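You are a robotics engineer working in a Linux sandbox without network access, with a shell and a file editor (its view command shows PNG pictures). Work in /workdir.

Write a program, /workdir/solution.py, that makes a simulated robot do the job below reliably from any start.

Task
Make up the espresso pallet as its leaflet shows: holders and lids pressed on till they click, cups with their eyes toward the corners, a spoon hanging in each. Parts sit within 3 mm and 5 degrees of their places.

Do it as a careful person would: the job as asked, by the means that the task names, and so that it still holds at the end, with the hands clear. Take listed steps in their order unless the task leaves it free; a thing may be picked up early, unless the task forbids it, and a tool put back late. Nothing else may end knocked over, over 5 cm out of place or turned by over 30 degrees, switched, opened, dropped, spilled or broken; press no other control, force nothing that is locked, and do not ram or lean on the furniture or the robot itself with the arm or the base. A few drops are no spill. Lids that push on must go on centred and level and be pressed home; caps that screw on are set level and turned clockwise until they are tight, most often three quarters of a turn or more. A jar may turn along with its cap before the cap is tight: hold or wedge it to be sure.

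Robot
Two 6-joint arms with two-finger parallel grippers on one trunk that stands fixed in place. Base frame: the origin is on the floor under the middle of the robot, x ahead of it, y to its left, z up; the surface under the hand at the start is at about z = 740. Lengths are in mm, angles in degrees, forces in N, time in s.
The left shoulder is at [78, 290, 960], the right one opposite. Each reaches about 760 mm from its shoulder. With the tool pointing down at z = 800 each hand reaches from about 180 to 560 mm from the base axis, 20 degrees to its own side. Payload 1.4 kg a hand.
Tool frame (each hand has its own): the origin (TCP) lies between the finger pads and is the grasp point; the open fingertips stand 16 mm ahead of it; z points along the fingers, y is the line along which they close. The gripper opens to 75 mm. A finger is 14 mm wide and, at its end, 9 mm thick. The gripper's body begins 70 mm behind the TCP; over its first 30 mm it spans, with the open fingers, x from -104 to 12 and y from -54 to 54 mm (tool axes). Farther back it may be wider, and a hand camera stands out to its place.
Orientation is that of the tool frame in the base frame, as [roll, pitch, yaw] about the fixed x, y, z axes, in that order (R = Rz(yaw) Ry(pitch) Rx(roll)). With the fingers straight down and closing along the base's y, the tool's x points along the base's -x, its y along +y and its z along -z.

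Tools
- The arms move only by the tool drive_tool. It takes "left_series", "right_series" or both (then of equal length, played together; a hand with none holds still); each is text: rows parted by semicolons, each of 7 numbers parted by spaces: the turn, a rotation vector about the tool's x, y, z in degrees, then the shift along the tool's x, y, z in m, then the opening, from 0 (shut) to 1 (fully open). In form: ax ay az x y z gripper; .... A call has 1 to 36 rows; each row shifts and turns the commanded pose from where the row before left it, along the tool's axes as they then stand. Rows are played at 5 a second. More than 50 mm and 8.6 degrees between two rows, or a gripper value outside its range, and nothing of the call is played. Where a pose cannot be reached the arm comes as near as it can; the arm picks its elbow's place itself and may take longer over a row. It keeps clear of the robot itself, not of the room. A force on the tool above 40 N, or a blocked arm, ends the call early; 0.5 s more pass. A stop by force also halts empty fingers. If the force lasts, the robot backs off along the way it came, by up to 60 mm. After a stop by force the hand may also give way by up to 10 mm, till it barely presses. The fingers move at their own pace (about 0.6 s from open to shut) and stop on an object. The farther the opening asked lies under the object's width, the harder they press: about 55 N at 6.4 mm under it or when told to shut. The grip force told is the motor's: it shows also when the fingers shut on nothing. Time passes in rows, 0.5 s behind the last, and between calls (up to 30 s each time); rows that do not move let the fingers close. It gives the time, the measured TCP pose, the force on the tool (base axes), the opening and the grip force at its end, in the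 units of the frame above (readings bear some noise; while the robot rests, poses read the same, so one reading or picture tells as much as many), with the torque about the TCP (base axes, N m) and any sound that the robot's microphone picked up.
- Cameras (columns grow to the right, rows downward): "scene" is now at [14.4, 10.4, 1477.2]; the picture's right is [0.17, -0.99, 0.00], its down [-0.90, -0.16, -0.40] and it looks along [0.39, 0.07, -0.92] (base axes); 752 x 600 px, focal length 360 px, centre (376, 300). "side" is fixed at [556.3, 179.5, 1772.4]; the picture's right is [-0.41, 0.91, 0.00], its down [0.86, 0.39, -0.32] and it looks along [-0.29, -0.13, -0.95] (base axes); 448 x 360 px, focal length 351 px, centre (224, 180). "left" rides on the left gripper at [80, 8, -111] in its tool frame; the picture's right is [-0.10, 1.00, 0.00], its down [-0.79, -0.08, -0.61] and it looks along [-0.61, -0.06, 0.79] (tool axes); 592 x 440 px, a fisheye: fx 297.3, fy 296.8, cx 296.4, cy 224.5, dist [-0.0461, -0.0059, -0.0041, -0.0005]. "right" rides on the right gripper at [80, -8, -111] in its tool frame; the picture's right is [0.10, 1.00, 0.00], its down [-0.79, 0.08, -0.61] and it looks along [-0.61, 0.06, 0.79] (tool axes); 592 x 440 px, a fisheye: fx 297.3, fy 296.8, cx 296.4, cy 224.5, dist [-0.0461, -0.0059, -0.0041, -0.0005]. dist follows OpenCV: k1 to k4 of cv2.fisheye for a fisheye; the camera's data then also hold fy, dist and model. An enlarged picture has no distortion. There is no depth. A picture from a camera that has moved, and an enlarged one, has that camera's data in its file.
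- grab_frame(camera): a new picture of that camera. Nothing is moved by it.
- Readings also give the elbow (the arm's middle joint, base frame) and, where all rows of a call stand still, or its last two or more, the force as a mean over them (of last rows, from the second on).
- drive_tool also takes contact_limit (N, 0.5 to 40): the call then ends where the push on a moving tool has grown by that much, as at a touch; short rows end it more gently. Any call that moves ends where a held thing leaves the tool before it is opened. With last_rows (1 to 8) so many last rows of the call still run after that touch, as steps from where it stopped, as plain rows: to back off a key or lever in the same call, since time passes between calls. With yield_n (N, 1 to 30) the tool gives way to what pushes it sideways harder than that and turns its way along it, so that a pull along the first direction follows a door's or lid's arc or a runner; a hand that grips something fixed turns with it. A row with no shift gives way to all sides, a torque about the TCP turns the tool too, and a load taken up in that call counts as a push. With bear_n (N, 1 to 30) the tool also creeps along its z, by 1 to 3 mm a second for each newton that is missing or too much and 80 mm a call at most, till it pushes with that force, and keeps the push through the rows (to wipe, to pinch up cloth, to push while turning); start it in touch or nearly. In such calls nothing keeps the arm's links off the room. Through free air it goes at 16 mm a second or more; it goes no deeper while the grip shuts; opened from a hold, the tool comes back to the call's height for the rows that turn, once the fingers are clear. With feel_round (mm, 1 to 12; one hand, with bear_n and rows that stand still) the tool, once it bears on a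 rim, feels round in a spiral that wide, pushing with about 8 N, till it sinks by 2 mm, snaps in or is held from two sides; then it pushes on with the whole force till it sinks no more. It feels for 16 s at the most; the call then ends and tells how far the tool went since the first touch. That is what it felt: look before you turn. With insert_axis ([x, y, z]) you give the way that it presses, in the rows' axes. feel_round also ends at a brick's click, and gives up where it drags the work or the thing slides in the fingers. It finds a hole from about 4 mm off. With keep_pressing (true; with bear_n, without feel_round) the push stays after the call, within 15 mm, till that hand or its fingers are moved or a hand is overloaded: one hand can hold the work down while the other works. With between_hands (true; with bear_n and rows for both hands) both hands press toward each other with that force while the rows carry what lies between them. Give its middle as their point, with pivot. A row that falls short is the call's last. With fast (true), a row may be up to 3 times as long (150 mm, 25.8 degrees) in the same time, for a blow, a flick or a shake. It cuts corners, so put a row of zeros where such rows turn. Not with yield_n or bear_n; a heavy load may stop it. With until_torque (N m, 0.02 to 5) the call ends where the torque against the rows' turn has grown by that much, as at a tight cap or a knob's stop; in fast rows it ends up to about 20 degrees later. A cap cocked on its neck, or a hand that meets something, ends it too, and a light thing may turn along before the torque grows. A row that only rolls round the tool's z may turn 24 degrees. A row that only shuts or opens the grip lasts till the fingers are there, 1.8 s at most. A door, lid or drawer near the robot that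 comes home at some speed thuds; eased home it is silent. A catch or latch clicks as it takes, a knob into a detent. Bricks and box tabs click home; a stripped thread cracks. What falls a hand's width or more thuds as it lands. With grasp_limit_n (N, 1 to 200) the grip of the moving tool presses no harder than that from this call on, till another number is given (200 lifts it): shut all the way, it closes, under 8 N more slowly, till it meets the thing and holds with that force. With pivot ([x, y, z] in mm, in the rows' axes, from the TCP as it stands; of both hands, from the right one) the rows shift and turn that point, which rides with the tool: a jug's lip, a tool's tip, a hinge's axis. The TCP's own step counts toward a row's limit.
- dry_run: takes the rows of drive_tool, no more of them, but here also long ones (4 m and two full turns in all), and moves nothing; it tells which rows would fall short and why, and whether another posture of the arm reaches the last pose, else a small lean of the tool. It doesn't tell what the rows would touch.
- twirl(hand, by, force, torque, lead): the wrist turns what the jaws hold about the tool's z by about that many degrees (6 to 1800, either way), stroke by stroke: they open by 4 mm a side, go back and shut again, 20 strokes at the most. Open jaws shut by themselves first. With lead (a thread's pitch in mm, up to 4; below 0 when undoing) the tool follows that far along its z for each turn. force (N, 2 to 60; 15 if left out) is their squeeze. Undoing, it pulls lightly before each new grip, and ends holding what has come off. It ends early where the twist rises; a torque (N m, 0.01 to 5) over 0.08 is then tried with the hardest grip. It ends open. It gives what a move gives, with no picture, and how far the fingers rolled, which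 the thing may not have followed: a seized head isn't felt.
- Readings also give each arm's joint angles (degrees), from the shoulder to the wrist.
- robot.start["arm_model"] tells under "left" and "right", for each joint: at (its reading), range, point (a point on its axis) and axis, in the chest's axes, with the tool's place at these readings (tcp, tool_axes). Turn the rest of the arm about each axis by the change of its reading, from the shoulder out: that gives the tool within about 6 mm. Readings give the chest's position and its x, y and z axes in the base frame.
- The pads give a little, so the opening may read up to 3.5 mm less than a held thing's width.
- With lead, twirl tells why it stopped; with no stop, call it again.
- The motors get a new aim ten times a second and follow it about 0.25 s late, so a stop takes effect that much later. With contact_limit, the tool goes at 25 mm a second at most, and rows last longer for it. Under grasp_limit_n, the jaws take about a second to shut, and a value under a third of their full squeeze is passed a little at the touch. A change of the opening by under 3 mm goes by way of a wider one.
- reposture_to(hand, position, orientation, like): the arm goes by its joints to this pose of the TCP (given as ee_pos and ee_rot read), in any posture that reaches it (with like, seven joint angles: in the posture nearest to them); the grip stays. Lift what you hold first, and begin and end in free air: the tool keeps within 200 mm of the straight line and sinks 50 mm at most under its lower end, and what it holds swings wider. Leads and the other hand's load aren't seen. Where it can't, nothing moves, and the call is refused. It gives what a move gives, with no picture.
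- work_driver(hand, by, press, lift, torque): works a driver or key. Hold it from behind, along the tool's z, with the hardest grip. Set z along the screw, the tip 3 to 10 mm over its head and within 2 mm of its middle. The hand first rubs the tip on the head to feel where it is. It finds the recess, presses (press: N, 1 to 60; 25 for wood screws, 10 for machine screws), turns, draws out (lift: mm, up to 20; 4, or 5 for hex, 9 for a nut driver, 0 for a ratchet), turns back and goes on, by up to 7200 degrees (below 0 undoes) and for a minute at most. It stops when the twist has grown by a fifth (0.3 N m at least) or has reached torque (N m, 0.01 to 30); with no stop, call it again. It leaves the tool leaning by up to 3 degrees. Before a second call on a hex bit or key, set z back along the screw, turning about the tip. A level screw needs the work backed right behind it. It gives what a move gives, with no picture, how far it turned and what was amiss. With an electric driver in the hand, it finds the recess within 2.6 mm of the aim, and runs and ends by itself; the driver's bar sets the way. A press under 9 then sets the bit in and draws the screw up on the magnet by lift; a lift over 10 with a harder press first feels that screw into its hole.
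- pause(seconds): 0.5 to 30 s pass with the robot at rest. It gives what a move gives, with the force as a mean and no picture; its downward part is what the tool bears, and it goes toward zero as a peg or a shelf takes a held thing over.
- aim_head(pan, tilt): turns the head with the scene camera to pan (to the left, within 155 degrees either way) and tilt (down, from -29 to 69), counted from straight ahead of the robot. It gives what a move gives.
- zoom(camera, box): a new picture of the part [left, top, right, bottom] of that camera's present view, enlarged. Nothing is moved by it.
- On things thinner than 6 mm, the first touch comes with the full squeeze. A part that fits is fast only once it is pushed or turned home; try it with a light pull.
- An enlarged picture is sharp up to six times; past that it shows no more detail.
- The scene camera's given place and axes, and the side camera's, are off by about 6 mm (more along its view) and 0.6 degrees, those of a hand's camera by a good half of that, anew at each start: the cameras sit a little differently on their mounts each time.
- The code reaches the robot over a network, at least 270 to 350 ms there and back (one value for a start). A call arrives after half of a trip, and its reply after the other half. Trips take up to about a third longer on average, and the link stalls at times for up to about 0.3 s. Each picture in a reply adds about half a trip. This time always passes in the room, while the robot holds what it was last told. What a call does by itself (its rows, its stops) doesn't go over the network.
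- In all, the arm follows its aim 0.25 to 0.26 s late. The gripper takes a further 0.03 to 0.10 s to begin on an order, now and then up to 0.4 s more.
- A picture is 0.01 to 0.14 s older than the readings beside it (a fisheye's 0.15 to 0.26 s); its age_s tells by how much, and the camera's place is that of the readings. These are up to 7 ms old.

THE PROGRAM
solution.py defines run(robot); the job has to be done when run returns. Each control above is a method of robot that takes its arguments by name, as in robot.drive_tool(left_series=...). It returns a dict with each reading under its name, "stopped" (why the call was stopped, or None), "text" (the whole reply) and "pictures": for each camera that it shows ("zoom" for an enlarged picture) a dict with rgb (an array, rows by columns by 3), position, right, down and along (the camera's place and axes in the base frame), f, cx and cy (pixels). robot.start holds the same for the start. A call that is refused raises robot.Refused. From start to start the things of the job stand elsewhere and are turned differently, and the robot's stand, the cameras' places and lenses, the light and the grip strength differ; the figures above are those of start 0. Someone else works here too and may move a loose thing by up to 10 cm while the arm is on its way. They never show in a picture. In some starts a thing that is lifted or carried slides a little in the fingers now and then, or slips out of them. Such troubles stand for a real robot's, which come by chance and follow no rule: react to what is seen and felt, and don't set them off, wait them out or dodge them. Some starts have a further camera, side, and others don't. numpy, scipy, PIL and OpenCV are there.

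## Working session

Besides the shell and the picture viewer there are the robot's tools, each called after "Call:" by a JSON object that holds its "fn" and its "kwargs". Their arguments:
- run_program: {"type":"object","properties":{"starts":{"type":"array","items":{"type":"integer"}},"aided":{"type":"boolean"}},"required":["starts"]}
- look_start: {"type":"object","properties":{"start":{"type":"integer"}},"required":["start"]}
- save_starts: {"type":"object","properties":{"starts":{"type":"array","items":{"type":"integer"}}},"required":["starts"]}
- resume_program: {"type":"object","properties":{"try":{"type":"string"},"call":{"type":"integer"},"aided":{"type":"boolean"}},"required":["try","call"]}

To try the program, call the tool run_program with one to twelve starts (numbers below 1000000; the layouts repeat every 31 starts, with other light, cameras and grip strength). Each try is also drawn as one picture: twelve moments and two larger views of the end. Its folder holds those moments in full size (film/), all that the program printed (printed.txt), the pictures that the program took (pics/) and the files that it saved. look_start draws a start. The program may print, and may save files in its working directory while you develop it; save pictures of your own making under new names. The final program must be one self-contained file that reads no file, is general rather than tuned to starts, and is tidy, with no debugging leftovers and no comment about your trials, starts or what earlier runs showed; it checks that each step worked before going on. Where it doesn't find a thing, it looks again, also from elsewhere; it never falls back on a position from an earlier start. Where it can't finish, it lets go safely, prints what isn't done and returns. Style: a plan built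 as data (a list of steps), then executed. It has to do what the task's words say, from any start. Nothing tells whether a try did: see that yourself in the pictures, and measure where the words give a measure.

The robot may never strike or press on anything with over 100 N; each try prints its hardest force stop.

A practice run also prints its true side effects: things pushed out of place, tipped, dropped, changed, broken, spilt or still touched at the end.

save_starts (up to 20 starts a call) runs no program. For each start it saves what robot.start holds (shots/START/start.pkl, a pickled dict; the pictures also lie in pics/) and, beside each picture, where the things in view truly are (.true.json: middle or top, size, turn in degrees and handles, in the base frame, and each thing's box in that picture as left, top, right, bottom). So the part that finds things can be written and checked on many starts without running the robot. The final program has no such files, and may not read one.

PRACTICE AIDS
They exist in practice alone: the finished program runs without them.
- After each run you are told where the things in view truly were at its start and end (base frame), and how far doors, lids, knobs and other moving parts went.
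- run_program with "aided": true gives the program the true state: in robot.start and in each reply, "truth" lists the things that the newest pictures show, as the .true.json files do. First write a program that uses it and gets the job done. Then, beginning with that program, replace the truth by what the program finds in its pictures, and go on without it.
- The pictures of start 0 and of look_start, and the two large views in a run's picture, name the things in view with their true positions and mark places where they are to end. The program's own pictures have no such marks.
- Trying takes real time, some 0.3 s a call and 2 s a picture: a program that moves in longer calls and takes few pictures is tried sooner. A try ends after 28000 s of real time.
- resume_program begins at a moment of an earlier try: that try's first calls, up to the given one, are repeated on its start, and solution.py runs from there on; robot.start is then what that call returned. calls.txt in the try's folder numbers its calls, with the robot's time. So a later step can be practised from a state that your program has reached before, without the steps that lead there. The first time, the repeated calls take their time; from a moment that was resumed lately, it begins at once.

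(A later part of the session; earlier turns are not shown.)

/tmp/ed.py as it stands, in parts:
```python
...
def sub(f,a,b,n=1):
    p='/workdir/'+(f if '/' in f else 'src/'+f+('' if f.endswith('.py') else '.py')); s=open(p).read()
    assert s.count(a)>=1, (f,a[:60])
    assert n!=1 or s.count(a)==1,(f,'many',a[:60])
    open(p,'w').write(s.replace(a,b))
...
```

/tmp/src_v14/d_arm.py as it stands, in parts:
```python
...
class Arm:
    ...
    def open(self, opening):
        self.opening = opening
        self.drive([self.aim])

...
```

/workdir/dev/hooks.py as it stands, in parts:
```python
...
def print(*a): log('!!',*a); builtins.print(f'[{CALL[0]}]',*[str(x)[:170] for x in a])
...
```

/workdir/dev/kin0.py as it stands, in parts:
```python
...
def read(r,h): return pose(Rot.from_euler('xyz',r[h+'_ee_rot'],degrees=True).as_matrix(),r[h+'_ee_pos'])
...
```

```bash
cd /workdir; cat src/i_run.py
```

```text
# ---------------------------------------------------------------- the job

LIMITS = {HOLDER: (3, 3, 5, 5), CUP: (5, 4, 2.5, 3.5),          # too high, aside, turned, tilted
          LID: (3, 3, 5, 5), SPOON: (3, 3, 4, 3.3)}
TRIES = 9


@dataclass
class Step:
    """See to it that this corner of the plate has its part of this kind, sitting as it should."""
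    kind: Kind
    corner: int = 0
    slack: float = 1.0              # the limits are taken so many times
    mends: int = 3                  # how often a part that is there may be set right; with 0 it is only checked

    def __str__(self):
        return 'the plate' if self.kind is PLATE else f'the {self.kind.name} at corner {self.corner + 1}'


def make_plan(bench, planner):
    """The leaflet's steps, corner by corner, and then rounds that set the cups and spoons straight.

    The eye that is easiest to reach gets its spoon last, so that the others may pass through it.
    """
    places = [bench.plate.pose @ corner @ SEATS[CUP] for corner in CORNERS]
    near_first = sorted(range(4), key=lambda corner: places[corner][0, 3])
    built = bench.once_built(bench.plate.pose, LID)
    hardships = [planner.hardship(bench.all_of(SPOON), Part(CUP, place), built) for place in places]
    hard_first = sorted(range(4), key=lambda corner: -hardships[corner])
    return [*[Step(HOLDER, near_first[-1]), Step(PLATE)] * 2,
            *(Step(HOLDER, corner) for corner in near_first[::-1]),
            *(Step(CUP, corner) for corner in near_first),
            *(Step(LID, corner) for corner in near_first),
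            *(Step(SPOON, corner, slack=4) for corner in hard_first),
            *(Step(kind, corner, slack, mends) for slack, mends in ((1, 3), (1.2, 3), (1.4, 2), (1.5, 0))
              for corner in hard_first for kind in (LID, CUP, SPOON))]


class Job:
    """Carries out the steps, and copes with what goes wrong in them."""

    def __init__(self, robot):
        self.bench = Bench(robot)
        self.hands = Hands(robot, self.bench)
        self.arms, self.eyes, self.planner = self.hands.arms, self.hands.eyes, self.hands.planner
        self.faults = {}            # what was last found wrong with each part of the pallet

    def prepare(self):
        """Finds the things, and learns how far the arms' readings are off."""
        bench = self.bench
        for arm in self.arms:
            self.hands.park(arm)
        bench.search(bench.head)
        if bench.plate.lost:
            self.find_lost()
        for arm in self.arms:
            self.hands.calibrate(arm)
        bench.board = moved(BOARD, shift(*np.mean([arm.errors[6:9] for arm in self.arms], 0)))
        bench.plate.seat = bench.plate.pose
        bench.learn_table()
        self.find_lost()

    def find_lost(self):
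        """Looks for what is lost: with the head, and then with each hand from several places."""
        bench = self.bench
        for (x, y), arm in itertools.product(((0, 0), (330, 40), (330, 260), (470, 40), (450, 300), (260, 170)),
                                             self.arms):
            if any(part.lost for part in bench.things if part.kind not in (LEAFLET, SPOON)):
                view = self.planner.overlook(arm, (x, y * arm.side, 960), 0) if x else None
                if view is not None:
                    self.hands.travel(arm, view)
                    bench.search(arm, arm.hiders(), 0.55)
                bench.search(bench.head, self.hands.limbs(), 0.5 if x > 400 else 0.62)
        if bench.plate.lost:
            raise Trouble('the plate is not to be seen')

    def recover(self):
        """Frees the hands, and finds what has fallen or been moved."""
        spoons = [arm.load for arm in self.arms if arm.load and arm.load.kind is SPOON]
        for arm in sorted(self.arms, key=lambda a: a.load is None):
            self.hands.empty(arm)
        self.bench.level()
        self.bench.call_roll(self.bench.head, self.hands.limbs())
        self.find_lost()
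        for spoon in spoons:
            self.find_hanging(spoon)

    def find_hanging(self, spoon):
        """Looks whether a spoon that has left the fingers has slid into a slot at either end of its way."""
        for base, seat in self.hands.ends:
            if spoon.lost and not base.root.lost:
                spoon.seat = seat
                spoon.rest(base.pose @ seat, base)
                with contextlib.suppress(Trouble):
                    self.survey(spoon)

    def part_at(self, kind, corner):
        plate = self.bench.plate
        return next((part for part in self.bench.all_of(kind)
                     if part.root is plate and apart(part.pose, plate.pose @ CORNERS[corner]) < 50), None)

    def place_for(self, step):
        """What the step's part is to sit on, and where on that."""
        if step.kind in (HOLDER, CUP):
            return self.bench.plate, CORNERS[step.corner] @ SEATS[step.kind]
        cup = self.part_at(CUP, step.corner)
        if cup is None:
            raise Trouble('its cup is not in place')
        return cup, SEATS[step.kind]

    def survey(self, part):
        """Looks how a part sits on its base, from other sides if need be."""
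        seen = False
        for arm, view in itertools.islice(self.planner.lookouts(self.arms, part), 3):
            self.hands.travel(arm, view)
            seen |= self.eyes.sight(arm, part, 14, afresh=True)
            if seen and (part.marks_seen or part.kind is not CUP):
                break
        if not seen and not self.bench.is_fast(part):
            part.rest(levelled(part.pose, TABLE), None)
            part.lost = True
            raise Trouble(f'the {part.kind.name} is not in its place')
        self.hands.surveyed.add(part)

    def inspect(self, step):
        """What is wrong with the step's part, or None."""
        bench, kind = self.bench, step.kind
        if kind is PLATE:
            return 'is in the way' if any(bench.clicks) and self.planner.plate_shift() is not None else None
        part, seat = self.part_at(kind, step.corner), self.place_for(step)[1]
        if part is None:
            return 'is not in place'
        if part not in self.hands.surveyed and not (kind is LID and part.wanted and bench.is_fast(part)):
            self.survey(part)
        if kind in CLICKS and not bench.is_fast(part):
            return 'has not clicked'
        miss = inv(seat) @ part.offset
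        x, y, z = apply(miss, [0, 0, kind.middle]) - [0, 0, kind.middle]
        turned = twist_of(part) if kind is SPOON else wrap(yaw_of(miss), kind.period)
        misses = abs(z), math.hypot(x, y), abs(turned), tilt_of(miss)
        fault = next((f'is {word} by {value:.1f} {measure}' for word, measure, value, limit in zip(
            ('too high or low', 'aside', 'turned', 'tilted'), ('mm', 'mm', 'degrees', 'degrees'),
            misses, LIMITS[kind]) if value > limit * step.slack), None)
        if kind is not SPOON:
            part.reseat()
        if fault:
            self.hands.surveyed.discard(part)
        part.wanted = True
        return fault

    def choose(self, find, *args):
        """The best move that `find` gives and the robot's own body is not in the way of, or None."""
        for _ in range(12):
            move = find(*args)
            blocked = [(move.arm, tool, np.inf) for tool in (move.tools() if move else ())
                       if move.arm.body_room(tool) < 25 and not move.arm.reaches(tool)]
            if not blocked:
                return move
            self.planner.shunned += blocked
        return None

    def shove(self, part, motion):
        """Shifts or turns the plate by a holder, or a cup by its lid, which is pressed home too."""
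        handles = [other for other in self.bench.parts
                   if other.base is part and (other.kind is LID or self.bench.is_fast(other))]
        move = self.choose(self.planner.best_shove, handles, motion)
        if move is None:
            raise Trouble(f'no hand can shift the {part.kind.name}')
        self.planner.shunned.append((move.arm, move.tools()[0], 1))
        self.hands.shove(move, motion)

    def straighten(self, spoon):
        """Sets a hanging spoon upright, if a hand can get there. Flanking its flat also untwists it."""
        lean = abs(lean_of(spoon, spoon.base.pose))
        axis = int(lean[1] > 2.4 and lean[0] < max(2, 0.6 * lean[1]))
        move = self.choose(self.planner.best_straddle, spoon, axis)
        if move is None and lean[1 - axis] > 1.8:
            axis = 1 - axis
            move = self.choose(self.planner.best_straddle, spoon, axis)
        if move:
            self.planner.shunned.append((move.arm, move.tools()[1], 0.3))
            self.hands.straighten(move, axis)

    def bring(self, parts, base, seat, wary):
        """Makes the next move that brings one of the parts to its seat. If `wary`, first calls the roll."""
        bench, move = self.bench, parts and self.choose(self.planner.next_move, parts, base, seat)
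        if not move:
            return False
        arm, part, kind, tools = move.arm, move.part, move.part.kind, move.tools()
        try:
            if part not in self.hands.surveyed:
                for _, view in itertools.islice(self.planner.lookouts([arm], part, heading_of(tools[0])), 1):
                    arm.opening = opening_for(kind)
                    self.hands.travel(arm, view)
                    if wary and not (bench.call_roll(arm, arm.hiders())
                                     and bench.call_roll(bench.head, self.hands.limbs())):
                        raise Trouble('something has been moved')
                    before = part.pose
                    self.eyes.sight(arm, part, 14, afresh=part.base is None)
                    if abs(yaw_of(inv(before) @ part.pose)) > 8 or arm.room(move.tools()[0]) < 2:
                        return True
            part.wanted = False
            self.hands.pick(move)
            self.hands.set_down(move)
        except Trouble:
            self.planner.shunned.append((arm, tools[arm.load is not None], 2.5))
            raise
        if move.base not in (None, base):
            self.survey(part)
        return True

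    def mend(self, step, fault, wary):
        """Makes the next move toward the step's end."""
        bench, kind = self.bench, step.kind
        if kind is PLATE:
            return self.shove(bench.plate, self.planner.plate_shift())
        there, (base, seat) = self.part_at(kind, step.corner), self.place_for(step)
        if there and kind is CUP and self.part_at(LID, step.corner):
            return self.shove(there, levelled(base.pose @ seat, 0) @ inv(levelled(there.pose, 0)))
        if there and kind is LID:
            return self.shove(base, SAME)
        if there and kind is SPOON and 'high' not in fault:
            return self.straighten(there)
        free = [there] if there else [part for part in bench.all_of(kind) if not part.wanted]
        if not (self.bring(free, base, seat, wary)
                or (kind is SPOON and not there and self.bring(self.planner.replaceable(free), base, seat, wary))):
            for part in (part for part in free if part.base is None):
                self.survey(part)
            raise Trouble(f'no {kind.name} can be brought there')
        return None

    def carry_out(self, step):
        """Checks and mends till the step is done. Returns whether the next steps can follow."""
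        troubles, troubled, mends = [], False, 0
        for attempt in range(TRIES):
            try:
                if troubled:
                    self.recover()
                troubled = False
                self.bench.level()
                self.faults[str(step)] = 'could not be checked'
                fault = self.faults[str(step)] = self.inspect(step)
                there = self.part_at(step.kind, step.corner)
                if not fault or mends == step.mends or (there and self.bench.is_fast(there)) or attempt == TRIES - 1:
                    break
                mends += there is not None
                self.bench.level()
                self.mend(step, fault, wary=attempt < 3)
            except Trouble as trouble:
                print(f'Trouble with {step}: {trouble}.')
                troubles.append(str(trouble))
                troubled = True
                if troubles[-3:] == troubles[-1:] * 3:
                    break
        if troubled:
            self.recover()
        return step.kind in (PLATE, SPOON) or self.part_at(step.kind, step.corner) is not None

    def finish(self):
        """Lets go of whatever is held, takes the hands away, and tells how things stand."""
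        for arm in sorted(self.arms, key=lambda a: a.load is None):
            try:
                self.hands.empty(arm)
            except Trouble as trouble:
                print(f'The {arm.name} arm could not be taken away: {trouble}.')
        self.faults.update({str(Step(kind, corner)): 'is not in place' for kind in SEATS for corner in range(4)
                            if self.part_at(kind, corner) is None})
        faults = [f'{what} {fault}' for what, fault in self.faults.items() if fault and what != str(Step(PLATE))]
        print('Not done: ' + '; '.join(faults) + '.' if faults else 'The pallet is made up.')


def run(robot):
    job = Job(robot)
    try:
        job.prepare()
        for step in make_plan(job.bench, job.planner):
            if not job.carry_out(step):
                raise Trouble(f'{step} could not be placed')
    except Trouble as trouble:
        print(f'Stopped: {trouble}.')
    job.finish()
```

```bash
cd /workdir; cat src/h_work.py
```

```text
# ---------------------------------------------------------------- seeing from close by

TWISTED = 18.0                      # fingers that are nearer than this may hold a spoon askew


class Eyes:
    """Finds parts, standing or held, with a hand's camera."""

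    def __init__(self, bench):
        self.bench = bench

    def take_bearings(self, arm, picture):
        """Finds where the camera is among the things, and so how far the arm's readings are off."""
        eye = picture.pose[:3, 3]
        near = [part for part in self.bench.parts if part.kind in (PLATE, HOLDER, CUP, LID)
                and norm(part.middle - eye) < 420]
        if not near:
            return
        frame = shift(*picture.on_level(picture.centre - [0, 120], TABLE))
        model = [piece for part in near for piece in moved(part.kind.body, inv(frame) @ part.pose)]
        hiders = arm.hiders() + self.bench.board
        fit = best_shift(picture, model, turns_of(frame, (0, -3, 3, -6, 6)),
                         48 if len(arm.views) < 2 else 24, hiders)
        for reach in (14, 6):
            fit = picture.fit(model, fit.pose, (15, 15, 15, 4, 4, 4), hiders, reach)
        if fit.score > 0.5 and fit.matched > 100:
            arm.calibrate(frame @ inv(fit.pose) @ picture.pose)

    def sight(self, arm, part, reach, focus=None, afresh=False):
        """Finds a part anew, and before it what it stands on. Returns whether it was seen.

        With `afresh` it is not taken for granted that the part sits as it should.
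        """
        kind, focus = part.kind, part.middle if focus is None else focus
        if part.base is None:
            for member in self.bench.group_of(part)[1:]:
                if member.kind is not SPOON:
                    member.reseat()
            size, tilt = (80, 1.5) if kind in (PLATE, RACK) else (kind.radius + reach + 4, 0.7)
            turns = turns_of(SAME, (0, -3.5, 3.5) if kind is RACK and reach > 10 else (0,))
            part.lost = not self.refit(arm, part, arm.look(focus, size), shift(*focus), reach,
                                       (5, 5, 5, tilt, tilt, 2), afresh, turns)
            if part.lost:
                raise Trouble(f'the {kind.name} is not where it was')
            return True
        self.sight(arm, part.base, reach, focus)
        if kind is SPOON:
            return self.sight_spoon(arm, part, afresh)
        give = 2.0 if afresh else 0.2
        return self.refit(arm, part, arm.look(part.middle, kind.radius + 8), shift(*part.middle), 4,
                          (2, 2, give, give, give, 2), afresh)

    def sight_spoon(self, arm, part, afresh):
        """Finds how a spoon leans and is twisted in its slot. Returns whether it was seen."""
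        picture, mouth, before = arm.look(part.middle, SPOON.radius + 8), shift(z=-HANG), part.offset
        hiders = arm.hiders() + self.bench.obstacles(part)
        if len(picture.outline(SPOON.body, part.pose, hiders)[0]) < 35:
            return not afresh
        if not afresh and self.refit(arm, part, picture, part.pose @ mouth, 1, (0.4, 0.7, 0.6, 0.7, 0.3, 1), False):
            return True
        part.offset = part.seat
        if self.refit(arm, part, picture, part.pose @ mouth, 3, (0.7, 0.7, 0.5, 2, 2, 4), True,
                      leans(np.arange(-7.5, 8, 2.5), range(-9, 10, 3))):
            twists = {angle: picture.fit(SPOON.body, part.pose @ turn(2, angle), (0.7, 0.7, 0.5, 1, 1, 1), hiders,
                                         1.5, part.pose @ mouth) for angle in range(-12, 13, 3)}
            fit = twists[max(twists, key=lambda angle: twists[angle].score - abs(angle) / 250)]
            if fit.score > 0.6 and picture.fit(placed([BOWL]), fit.pose, [0.1] * 6, hiders, 1.5).score > 0.52:
                part.pose = fit.pose
                return True
        part.offset = before
        return False

    def refit(self, arm, part, picture, frame, reach, doubt, afresh, variants=(SAME,)):
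        """Fits the part, with all that it carries, to the picture. Returns whether it is there."""
        kind, bench = part.kind, self.bench
        hiders = arm.hiders() + bench.obstacles(*bench.group_of(part))
        doubt = (*doubt[:5], 0.01) if kind.marks else doubt
        fit = locate(picture, bench.model_of(part, 'body'), part.pose, frame, reach, doubt, hiders, variants)
        if not fit.confirms(part.pose):
            return False
        pose = self.turned(picture, part, fit.pose, arm.hiders() + bench.obstacles(part), afresh)
        part.pose = picture.fit(bench.model_of(part, 'whole'), pose, np.minimum(doubt, 2), hiders, 1.5,
                                frame).pose
        return True

    @staticmethod
    def turned(picture, part, pose, hiders, afresh):
        """The pose, turned as the part's marks show, if they do."""
        for span in (12, part.kind.period / 2)[:1 + afresh] if part.kind.marks else ():
            found = fit_turn(picture, part.kind, pose, span, hiders)
            part.marks_seen = found is not None
            if part.marks_seen:
                return found
        return pose

    def stays(self, arm, part, focus):
        """Whether the part still stands where it did."""
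        hiders = arm.hiders() + self.bench.obstacles(*self.bench.group_of(part))
        return self.bench.shows(arm.look(focus, 80), part, self.bench.model_of(part, 'body'), hiders)

    def strays(self, arm, part):
        """How far across the view the part has gone from where it was seen."""
        picture = arm.look(part.middle, part.kind.radius + 14)
        hiders = arm.hiders() + self.bench.obstacles(part, part.base)
        view = unit(part.middle - picture.pose[:3, 3])
        fit = locate(picture, part.kind.body, part.pose, shift(*part.middle), 10, (3, 3, 3, 1, 1, 0.01), hiders)
        return norm(np.cross(view, (fit.pose - part.pose)[:3, 3])) if fit.score > 0.5 else np.inf

    def sight_load(self, arm, give=0.3, lifted=True):
        """Finds how the part lies in the fingers; `give` is how far off that may be, if it has not slid.

        Returns whether it was seen.
        """
        part, kind = arm.load, arm.load.kind
        if not arm.holds():
            raise Trouble(f'the {kind.name} has left the fingers')
        picture = arm.look(part.middle, kind.radius + 12)
        hiders = arm.hiders() + self.bench.obstacles(part)
        frame = standing(*apply(arm.pose, [0, 0, 10]), arm.heading)
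        doubt = give * np.array([1, 0.5, 1, 0.4, 1, 0.01])
        fit = picture.fit(kind.body, part.pose, doubt, hiders, 2.5, frame)
        for search in [self.rolled] * (kind is SPOON) + [self.slid] * lifted:
            other = search(picture, kind, fit.pose, frame, hiders) if fit.score < 0.93 else fit
            if other.score > max(fit.score + 0.07, 0.58) and other.matched > max(fit.matched, 30):
                fit, doubt = other, (1, 0.5, 1, 2, 2, 0.01)
        if fit.score < 0.45 or fit.matched < 20:
            return False
        if kind is SPOON and lifted and arm.width < TWISTED:
            fit = self.twisted(picture, arm, fit.pose, hiders)
        pose = self.turned(picture, part, fit.pose, hiders, kind is not CUP)
        part.pose = picture.fit(kind.whole, pose, np.minimum(doubt, 2), hiders, 1.5, frame).pose
        return True

    @staticmethod
    def rolled(picture, kind, pose, frame, hiders):
        """The best fit of a spoon that the closing fingers have rolled over toward one of them."""
        return locate(picture, kind.body, pose, frame, 1, (1, 0.5, 1, 1.5, 1, 0.01), hiders,
                      leans((0,), range(-14, 15, 2)))

    @staticmethod
    def twisted(picture, arm, pose, hiders):
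        """The best fit of a spoon that may have turned about its own length between the pads."""
        was = wrap(90 - bearing((inv(pose) @ arm.pose)[:3, 1]), 180)
        fits = {angle: picture.fit(SPOON.body, pose @ turn(2, angle - was), (0.5, 0.5, 0.5, 1, 1, 1), hiders, 1.5, pose)
                for angle in (0, 8, -8, 12, -12, 16, -16, 20, -20)}
        return fits[max(fits, key=lambda angle: fits[angle].score - abs(angle) / 400 - abs(angle - was) / 800)]

    @staticmethod
    def slid(picture, kind, pose, frame, hiders):
        """The best fit of a held part that has slid along the pads and swung between them."""
        def merit(fit):
            change = to_twist(inv(frame) @ fit.pose @ inv(pose) @ frame)
            return fit.score - norm(change[:3]) / 80 - norm(change[3:]) / 300

        swings = [frame @ swing @ inv(frame) @ pose for swing in leans(range(-24, 25, 4))]
        starts = [best_shift(picture, kind.body, [swung], 9, hiders, frame[:3, [0, 2, 1]].T, 0.08) for swung in swings]
        starts = sorted(starts, key=merit)[-4:] + [Fit(swung) for swung in swings[5:8]]
        return max((picture.fit(kind.body, start.pose, (1.5, 0.7, 1.5, 2, 3, 0.01), hiders, 2.5, frame)
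                    for start in starts), key=merit)


# ---------------------------------------------------------------- picking up and setting down

CLEAR = {HOLDER: 9.0, CUP: 24.0, LID: 15.0, SPOON: 60.0}        # just over its seat's highest point
NUDGES = (0, 0, 1.2, -1.2, 2.2)     # outward from a slot's middle, try by try
FLANKING = (5.5, 18.5)              # the opening that just leaves a spoon's top free
PLAY = 2.0                          # how far the fingers then go before it follows
SWAY = 0.36                         # how far its top moves for a degree of lean
TOUCH = 7.0                         # N
PRESSES = (6, 9, 12, 15, 18, 22, 26)


class Hands:
    """Moves the arms, and the parts with them."""

    def __init__(self, robot, bench):
        self.bench, self.eyes = bench, Eyes(bench)
        self.arms = [Arm(robot, name, bench.hear) for name in SIDES]
        self.planner = Planner(bench, self.arms)
        self.ends = []              # where the part last picked was, and was to go: (base, offset)
        self.surveyed = set()       # the parts that were checked since a hand last touched any

    def park(self, arm):
        aside = hand_pose((260, 470 * arm.side, 1000), 20 * arm.side)
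        if apart(arm.pose, aside) > 40:
            arm.follow(self.planner.way(arm, aside))

    def travel(self, arm, goal):
        for other in self.arms:
            if other is not arm:
                self.park(other)
        arm.follow(self.planner.way(arm, goal))

    def limbs(self):
        return [piece for arm in self.arms for piece in arm.limbs()]

    def calibrate(self, arm):
        """Looks at the bench from several sides to learn how far the arm's readings are off."""
        bench = self.bench
        middle = bench.plate.pose[:3, 3]
        own = np.mean([part.middle for part in bench.parts if part.kind in (HOLDER, CUP, LID)
                       and (part.middle[1] - middle[1]) * arm.side > 0] or [middle], 0)
        shifts = []
        for point, swing, pitch, height in ((middle, 0, 5, 930), (middle, 70, 5, 900), (own, 60, 10, 920),
                                            (own, 0, 30, 930), (own, -65, 0, 900), (middle, -70, -5, 900)):
            heading = bearing(point - arm.shoulder) + swing
            point = np.r_[np.clip(point[0], 320, 460), point[1], height]
            view = self.planner.overlook(arm, point, heading, pitch)
            if view is None:
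                continue
            self.travel(arm, view)
            picture = arm.look()
            found, score = arm.find_fingers(picture)
            if score > 0.5:
                shifts.append(found)
                arm.mount_shift = np.median(shifts, 0)
            picture.pose = arm.pose @ arm.mount(arm.errors)
            self.eyes.take_bearings(arm, picture)
        if len(arm.views) < 3:
            raise Trouble(f'the {arm.name} camera does not show the bench as it should')

    def reach_round(self, arm, part, opening, target):
        """Brings the open hand round the part by sight; `target` tells where the tool is to be."""
        arm.opening = opening
        self.surveyed.clear()
        self.travel(arm, backed(target(), HOVER))
        for reach, height, within in ((12, 12, 2), (4, 0, 1.3)):
            if not self.eyes.sight(arm, part, reach) and height:
                raise Trouble(f'the {part.kind.name} is not to be seen')
            tool = target()
            arm.settle(backed(tool, arm.pose[2, 3] - tool[2, 3]), 2.5, tries=1)
            arm.settle(backed(tool, height), within)

    def take_hold(self, move):
        """Grips the part. Returns how it lies in the hand."""
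        arm, part, kind = move.arm, move.part, move.part.kind
        self.reach_round(arm, part, opening_for(kind), lambda: move.tools()[0])
        for _ in range(3 * (kind is SPOON)):
            if arm.push > TOUCH:
                arm.drive([raised(arm.aim, 2.5)] * 2)
            aside = (inv(arm.pose) @ part.pose)[1, 3] if self.eyes.sight(arm, part, 3) else 0
            if abs(aside) < 0.7:
                break
            arm.drive([arm.aim @ shift(y=aside)] * 2)
        arm.grip(kind.force)
        if not -kind.narrower < arm.width - kind.width < 3:
            raise Trouble(f'the fingers missed the {kind.name}')
        offset = inv(arm.pose) @ part.pose
        return shift(y=-offset[1, 3]) @ offset

    def pick(self, move):
        arm, part, kind, base = move.arm, move.part, move.part.kind, move.part.base
        offset = self.take_hold(move)
        self.ends = [(base, part.seat if base else part.offset), (move.base, move.offset)]
        start = base.pose @ part.seat if kind is SPOON else part.pose
        part.base, part.offset, part.handled, arm.load = arm, offset, True, part
        if kind is SPOON:
            self.eyes.sight_load(arm, 1, lifted=False)
        tool = start @ inv(part.offset) if kind is SPOON else arm.pose
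        arm.go([arm.aim_for(backed(tool, height)) for height in (3, LIFTS[kind])], 11, 4)
        if base and not self.eyes.stays(arm, base, start[:3, 3]):
            arm.drive([arm.aim_for(tool)], 5, contact_limit=20)
            self.let_go(arm, start, base)
            raise Trouble(f'the {kind.name} does not come out of the {base.kind.name}')
        self.eyes.sight_load(arm, 1 if kind is SPOON else 3)

    def straighten(self, move, axis):
        """Flanks a hanging spoon's top with the fingers, and eases it over till it no longer leans along that axis.

        Where the camera looks right along the spoon, the fingers' place tells how far it can still lean sideways.
        """
        arm, part = move.arm, move.part
        lean = lean_of(part, move.goal)[axis]
        self.reach_round(arm, part, ASTRIDE[axis], lambda: move.tools()[1])
        arm.grip(4, FLANKING[axis])
        for _ in range(8):
            if self.eyes.sight_spoon(arm, part, True):
                lean = lean_of(part, move.goal)[axis]
            else:
                aside = apply(inv(move.goal) @ arm.pose, [0, 0, TIP])[1]
                lean = axis * np.clip(lean, (aside - PLAY) / SWAY, (aside + PLAY) / SWAY)
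            if abs(lean) < 1.4:
                break
            arm.drive([shift(*move.goal[:3, axis] * np.clip(-SWAY * lean, -1, 1)) @ arm.aim], 0.5)
        arm.open(ASTRIDE[axis])
        arm.lift(HOVER)

    def shove(self, move, motion):
        """Grips a holder or a lid, and takes it and its base through a small level motion. A lid is left home."""
        arm, handle = move.arm, move.part
        offset = self.take_hold(move)
        end = motion @ handle.pose @ inv(offset)
        arm.drive([arm.aim_for(end)], 3, 1.5)
        arm.settle(end, 1 if handle.kind is LID else 4)
        handle.base.pose = motion @ handle.base.pose
        if handle.kind is LID:
            self.press(arm, handle, handle.pose, offset)
        arm.relax()
        arm.open(loose_opening(handle.kind))
        arm.lift(HOVER)

    def line_up(self, move, nudge):
        """Brings the held part just over its place, by sight."""
        arm, part, kind = move.arm, move.part, move.part.kind
        foot = shift(z=-SPOON_TIP) if kind is SPOON else SAME
        for look in range(4):
            if not self.eyes.sight(arm, move.base, 4 if look else 14, move.goal[:3, 3]) and not look:
                raise Trouble(f'the {move.base.kind.name} is not as it was')
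            if not self.eyes.sight_load(arm):
                raise Trouble(f'the {kind.name} does not lie in the fingers as it should')
            self.check_room(move)
            over = shift(*move.base.pose[:3, 0] * nudge) @ move.goal @ shift(z=CLEAR[kind])
            miss = to_twist(inv(over @ foot) @ part.pose @ foot)
            tool = over @ inv(part.offset)
            if miss[2] > 3:
                arm.settle(raised(tool, miss[2]), 2.5, tries=1)
            arm.step_to(raised(tool, 2 * (miss[2] > 8)))
            if arm.push > 2 * TOUCH:
                arm.lift(20)
                raise Trouble(f'the {kind.name} meets something over its place')
            if norm(miss[:2]) < 1.6 and abs(miss[2]) < 4.5 and norm(miss[3:]) < 1.3:
                return

    def check_room(self, move):
        """Makes sure that the hand can still go down with the part, as that now lies in it."""
        arm, part = move.arm, move.part
        tool = raised(move.goal, move.drop) @ inv(part.offset)
        points = apply(tool, hand_skin(loose_opening(part.kind)))
        if arm.room(tool) < 0.5 or gaps(points, nearby(self.bench.obstacles(part), tool)).min() < -1.5:
            raise Trouble(f'the hand has no room with the {part.kind.name} lying so in it')

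    def lower(self, move, end, step=2.0):
        """Lowers the part step by step till it bears, snaps or is `end` over its place. Returns its height.

        Only the upward force counts, as that along a stretched arm is mostly the joints' friction.
        A soft wrist gives way before the force shows, so a hand that lags bears too.
        """
        arm, part = move.arm, move.part
        for _ in range(30):
            height = part.pose[2, 3] - move.goal[2, 3]
            if not arm.holds():
                raise Trouble(f'the {part.kind.name} has left the fingers')
            if 'snap' in arm.heard or height < end + 0.7 or arm.push > TOUCH or arm.lag > 5:
                break
            arm.drive([shift(*move.goal[:3, 2] * -min(step, height - end)) @ arm.aim], 4)
        if arm.push > TOUCH / 2 or arm.lag > 5:
            arm.relax()
        return height

    def touch_down(self, move, depth):
        """Goes down in one run, to `depth` under the part's place at the most, till something is felt."""
        arm = move.arm
        arm.drive([raised(arm.aim, move.goal[2, 3] - depth - move.part.pose[2, 3])], 3, contact_limit=TOUCH)

    def press(self, arm, part, goal, offset):
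        """Presses the part, which lies at `offset` in the hand, harder and harder till it is home."""
        tool, pops = goal @ inv(offset), arm.heard.count('pop')
        for force in PRESSES:
            if self.bench.is_fast(part) or arm.heard.count('pop') > pops or apart(arm.pose, tool) > 4.5:
                break
            arm.bear(raised(tool, arm.pose[2, 3] - tool[2, 3]), force, offset)

    def thread(self, move):
        """Feels a spoon's tip into its slot, looks whether it went in, and lowers it on.

        A tip that misses the slot tips the light cup long before a force shows, so the lid is watched.
        """
        arm, part = move.arm, move.part
        lids = [other for other in self.bench.group_of(move.base) if other.kind is LID]

        def sinks(depth):
            end = SPOON_TIP - HANG - depth
            return self.lower(move, end, 1.7) < end + 2.5 and all(self.eyes.strays(arm, lid) < 3 for lid in lids)

        if not all(sinks(depth) for depth in (0.8, 2.5, 4.5, 7.5)):
            return False
        for aside in (1, -1, 0) if move.drop < DROPS[-1] else ():
            if all(sinks(depth) for depth in (9.2, 11, 13, 15.5, 18)):
                arm.step_to(raised(move.goal, move.drop) @ inv(part.offset))
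                break
            arm.step_to(move.goal @ shift(0, aside, SPOON_TIP - HANG - 7) @ inv(part.offset))
        return True

    def seat(self, move):
        """Takes the part down into its place. Returns whether it may be let go there."""
        arm, kind = move.arm, move.part.kind
        arm.heard = []
        if kind is SPOON:
            return self.thread(move)
        self.touch_down(move, 0 if kind is CUP else 1)
        if kind is CUP:
            return self.lower(move, 1) < 5
        if self.lower(move, 0) < 6:
            self.press(arm, move.part, move.goal, move.part.offset)
            arm.relax()
        return 'snap' in arm.heard

    def set_down(self, move):
        arm, part, kind = move.arm, move.part, move.part.kind
        self.travel(arm, raised(move.goal, LIFTS[kind]) @ inv(part.offset))
        if move.base is None:
            self.eyes.sight_load(arm)
            arm.settle(raised(move.goal, 20) @ inv(part.offset), 2)
            arm.heard = []
            self.touch_down(move, 4)
            self.lower(move, -15)
            return self.let_go(arm, levelled(part.pose, TABLE), None)
        for nudge in NUDGES if kind is SPOON else (0, 0, 0):
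            self.line_up(move, nudge)
            if self.seat(move):
                self.let_go(arm, move.goal, move.base)
                part.seat = move.offset
                return None
            arm.lift(move.goal[2, 3] + CLEAR[kind] + 3 - part.pose[2, 3])
        raise Trouble(f'the {kind.name} does not go home')

    def let_go(self, arm, pose, base):
        part, arm.load = arm.load, None
        arm.open(loose_opening(part.kind))
        part.rest(pose, base)
        arm.lift(HOVER)

    def put_away(self, arm):
        """Tries to set the held part down properly: where it came from, or at another free place."""
        part, solids = arm.load, self.bench.obstacles(arm.load)
        moves = (self.planner.best_move(part, [(0, arm, inv(part.offset))], *place, solids)
                 for place in self.ends[:1] + self.planner.rests(part))
        for move in itertools.islice(filter(None, moves), 3):
            try:
                self.set_down(move)
            except Trouble:
                arm.wait()
            if not arm.holds():
                return

    def lay_down(self, arm):
        """Leaves whatever the hand holds on a free place of the table, however it lies in the fingers."""
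        part = arm.load
        lowest = apply(arm.pose, np.r_[hand_skin(arm.width), apply(part.offset, part.kind.skin)])[:, 2].min()
        tools = [standing(*spot, yaw) @ shift(*-part.middle[:2], -lowest) @ arm.pose
                 for spot in self.planner.clearings(part) for yaw in range(0, 360, 30)]
        self.travel(arm, raised(min(tools, key=lambda tool: self.planner.strain(arm, tool, 30), default=arm.pose), 30))
        arm.drive([raised(arm.aim, -50)], 3, contact_limit=TOUCH)
        self.let_go(arm, levelled(part.pose, TABLE), None)
        part.lost = True

    def empty(self, arm):
        """Gets the hand free and clear, whatever it was about."""
        arm.wait()
        part = arm.load
        if arm.holds():
            self.put_away(arm)
        if arm.holds():
            self.lay_down(arm)
        elif arm.load:
            arm.load = None
            part.rest(levelled(part.pose, TABLE), None)
            part.lost = True
        if arm.opening == 0:
            arm.open(min(FULL_OPENING, arm.width + 10))
        if cramp(arm.pose):
            arm.lift(HOVER)
        self.park(arm)
```

```bash
cd /workdir; export OMP_NUM_THREADS=1 OPENBLAS_NUM_THREADS=1
python3 - <<'E'
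exec(open('/workdir/dev/ed.py').read())
sub('src/i_run.py','''                mends += there is not None
''','''                print(f'Seeing to {step}, which {fault}.')
                mends += there is not None
''')
E
python3 dev/build.py dev/hooks.py dev/x4.py; head -30 dev/t_mock.py; (timeout 200 python3 dev/t_mock.py 3 1 0.05 > /tmp/m3.txt 2>&1 &) ; timeout 200 python3 /tmp/mock19.py 19 1 0.0 > /tmp/m19.txt 2>&1; sleep 5; tail -5 /tmp/m3.txt | cut -c1-250; tail -5 /tmp/m19.txt | cut -c1-250; grep -h 'END t' runs/02[4-8]_*/log.txt
```

```text
# control-flow test: an ideal robot, no pictures
exec(open('/workdir/dev/lib.py').read())
import os,random
from scipy.spatial.transform import Rotation as Ro
os.makedirs('/tmp/mock',exist_ok=True); os.chdir('/tmp/mock')
n=int(sys.argv[1]); rnd=random.Random(int(sys.argv[2])); PT=float(sys.argv[3])
class Mock(Mosaic):
    class Refused(Exception): pass
    def __init__(s,n):
        super().__init__(n); s.T={};s.w={};s.t=0
        for h in SIDES:
            r,p,y=s.start[h+'_ee_rot']; s.T[h]=standing(*s.start[h+'_ee_pos'],y)@turn(1,p)@turn(0,r); s.w[h]=75
    def reply(s,text=''):
        d={'stopped':None,'text':text,'t':s.t}
        for h,T in s.T.items():
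            d.update({h+'_ee_pos':T[:3,3].tolist(),h+'_ee_rot':Ro.from_matrix(T[:3,:3]).as_euler('xyz',True).tolist(),h+'_grip_width':s.w[h],h+'_ft_force':[0,0,0],h+'_elbow':[100,300*SIDES[h],1200]})
        return d
    def pause(s,seconds): return s.reply()
    def dry_run(s,**k): return {'text':'ok'}
    def drive_tool(s,**k):
        h='left' if 'left_series' in k else 'right'; J=JOB[0]; arm=[a for a in J.arms if a.name==h][0]; text=''
        for row in k[h+'_series'].split(';'):
            v=np.array(row.split(),float); assert norm(v[3:6])<=.05 and norm(v[:3])<=8.6; s.T[h]=s.T[h]@from_twist(np.r_[v[3:6]*1000,v[:3]]); s.t+=.2
        if v[6]>0: s.w[h]=v[6]*75
        elif arm.load is None: s.w[h]=min(J.bench.parts,key=lambda p:norm(apply(p.pose,[0,0,p.kind.tips+14])-s.T[h][:3,3])).kind.width-1
        if arm.load and arm.load.kind in(HOLDER,LID) and 'contact_limit' in k: text='heard: snap'
        return s.reply(text)
def prepare(J):
    B=J.bench; L=pickle.load(open(f'/workdir/mosaic/{n}.pkl','rb'))
    t=[t for t in truth(n) if 'plate' in t['name']][0]['centre']; d=shift(*(np.array(t[:2])-L[0][1][:2,3]))
[186] Trouble with the lid at corner 1: no lid can be brought there.
[189] Seeing to the lid at corner 1, which is not in place.
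[190] Trouble with the lid at corner 1: no lid can be brought there.
[193] Stopped: the lid at corner 1 could not be placed.
[195] Not done: the lid at corner 1 is not in place; the spoon at corner 1 is not in place; the spoon at corner 2 is not in place; the spoon at corner 3 is not in place; the sp
[990] END t 1882.8 cpu 415.675038066
[1401] END t 2615.8 cpu 553.877542219
[1362] END t 2498.7 cpu 586.147595309
[1065] END t 2006.1 cpu 439.722556541
[1152] END t 2276.2 cpu 504.159225268
[1808] END t 2848.0 cpu 617.346600989
[1030] END t 1938.1 cpu 429.91736872
[1021] END t 2009.4 cpu 447.887443661
[372] END t 618.4 cpu 172.569722129
[1053] END t 2037.9 cpu 476.17006186
[1303] END t 2475.6 cpu 567.050184695
[1160] END t 2234.2 cpu 528.525297009
[1192] END t 2086.2 cpu 419.720508188
[208] END t 420.2 cpu 92.856280144
[230] END t 436.5 cpu 90.800736074
[1010] END t 1864.6 cpu 343.442965757
```

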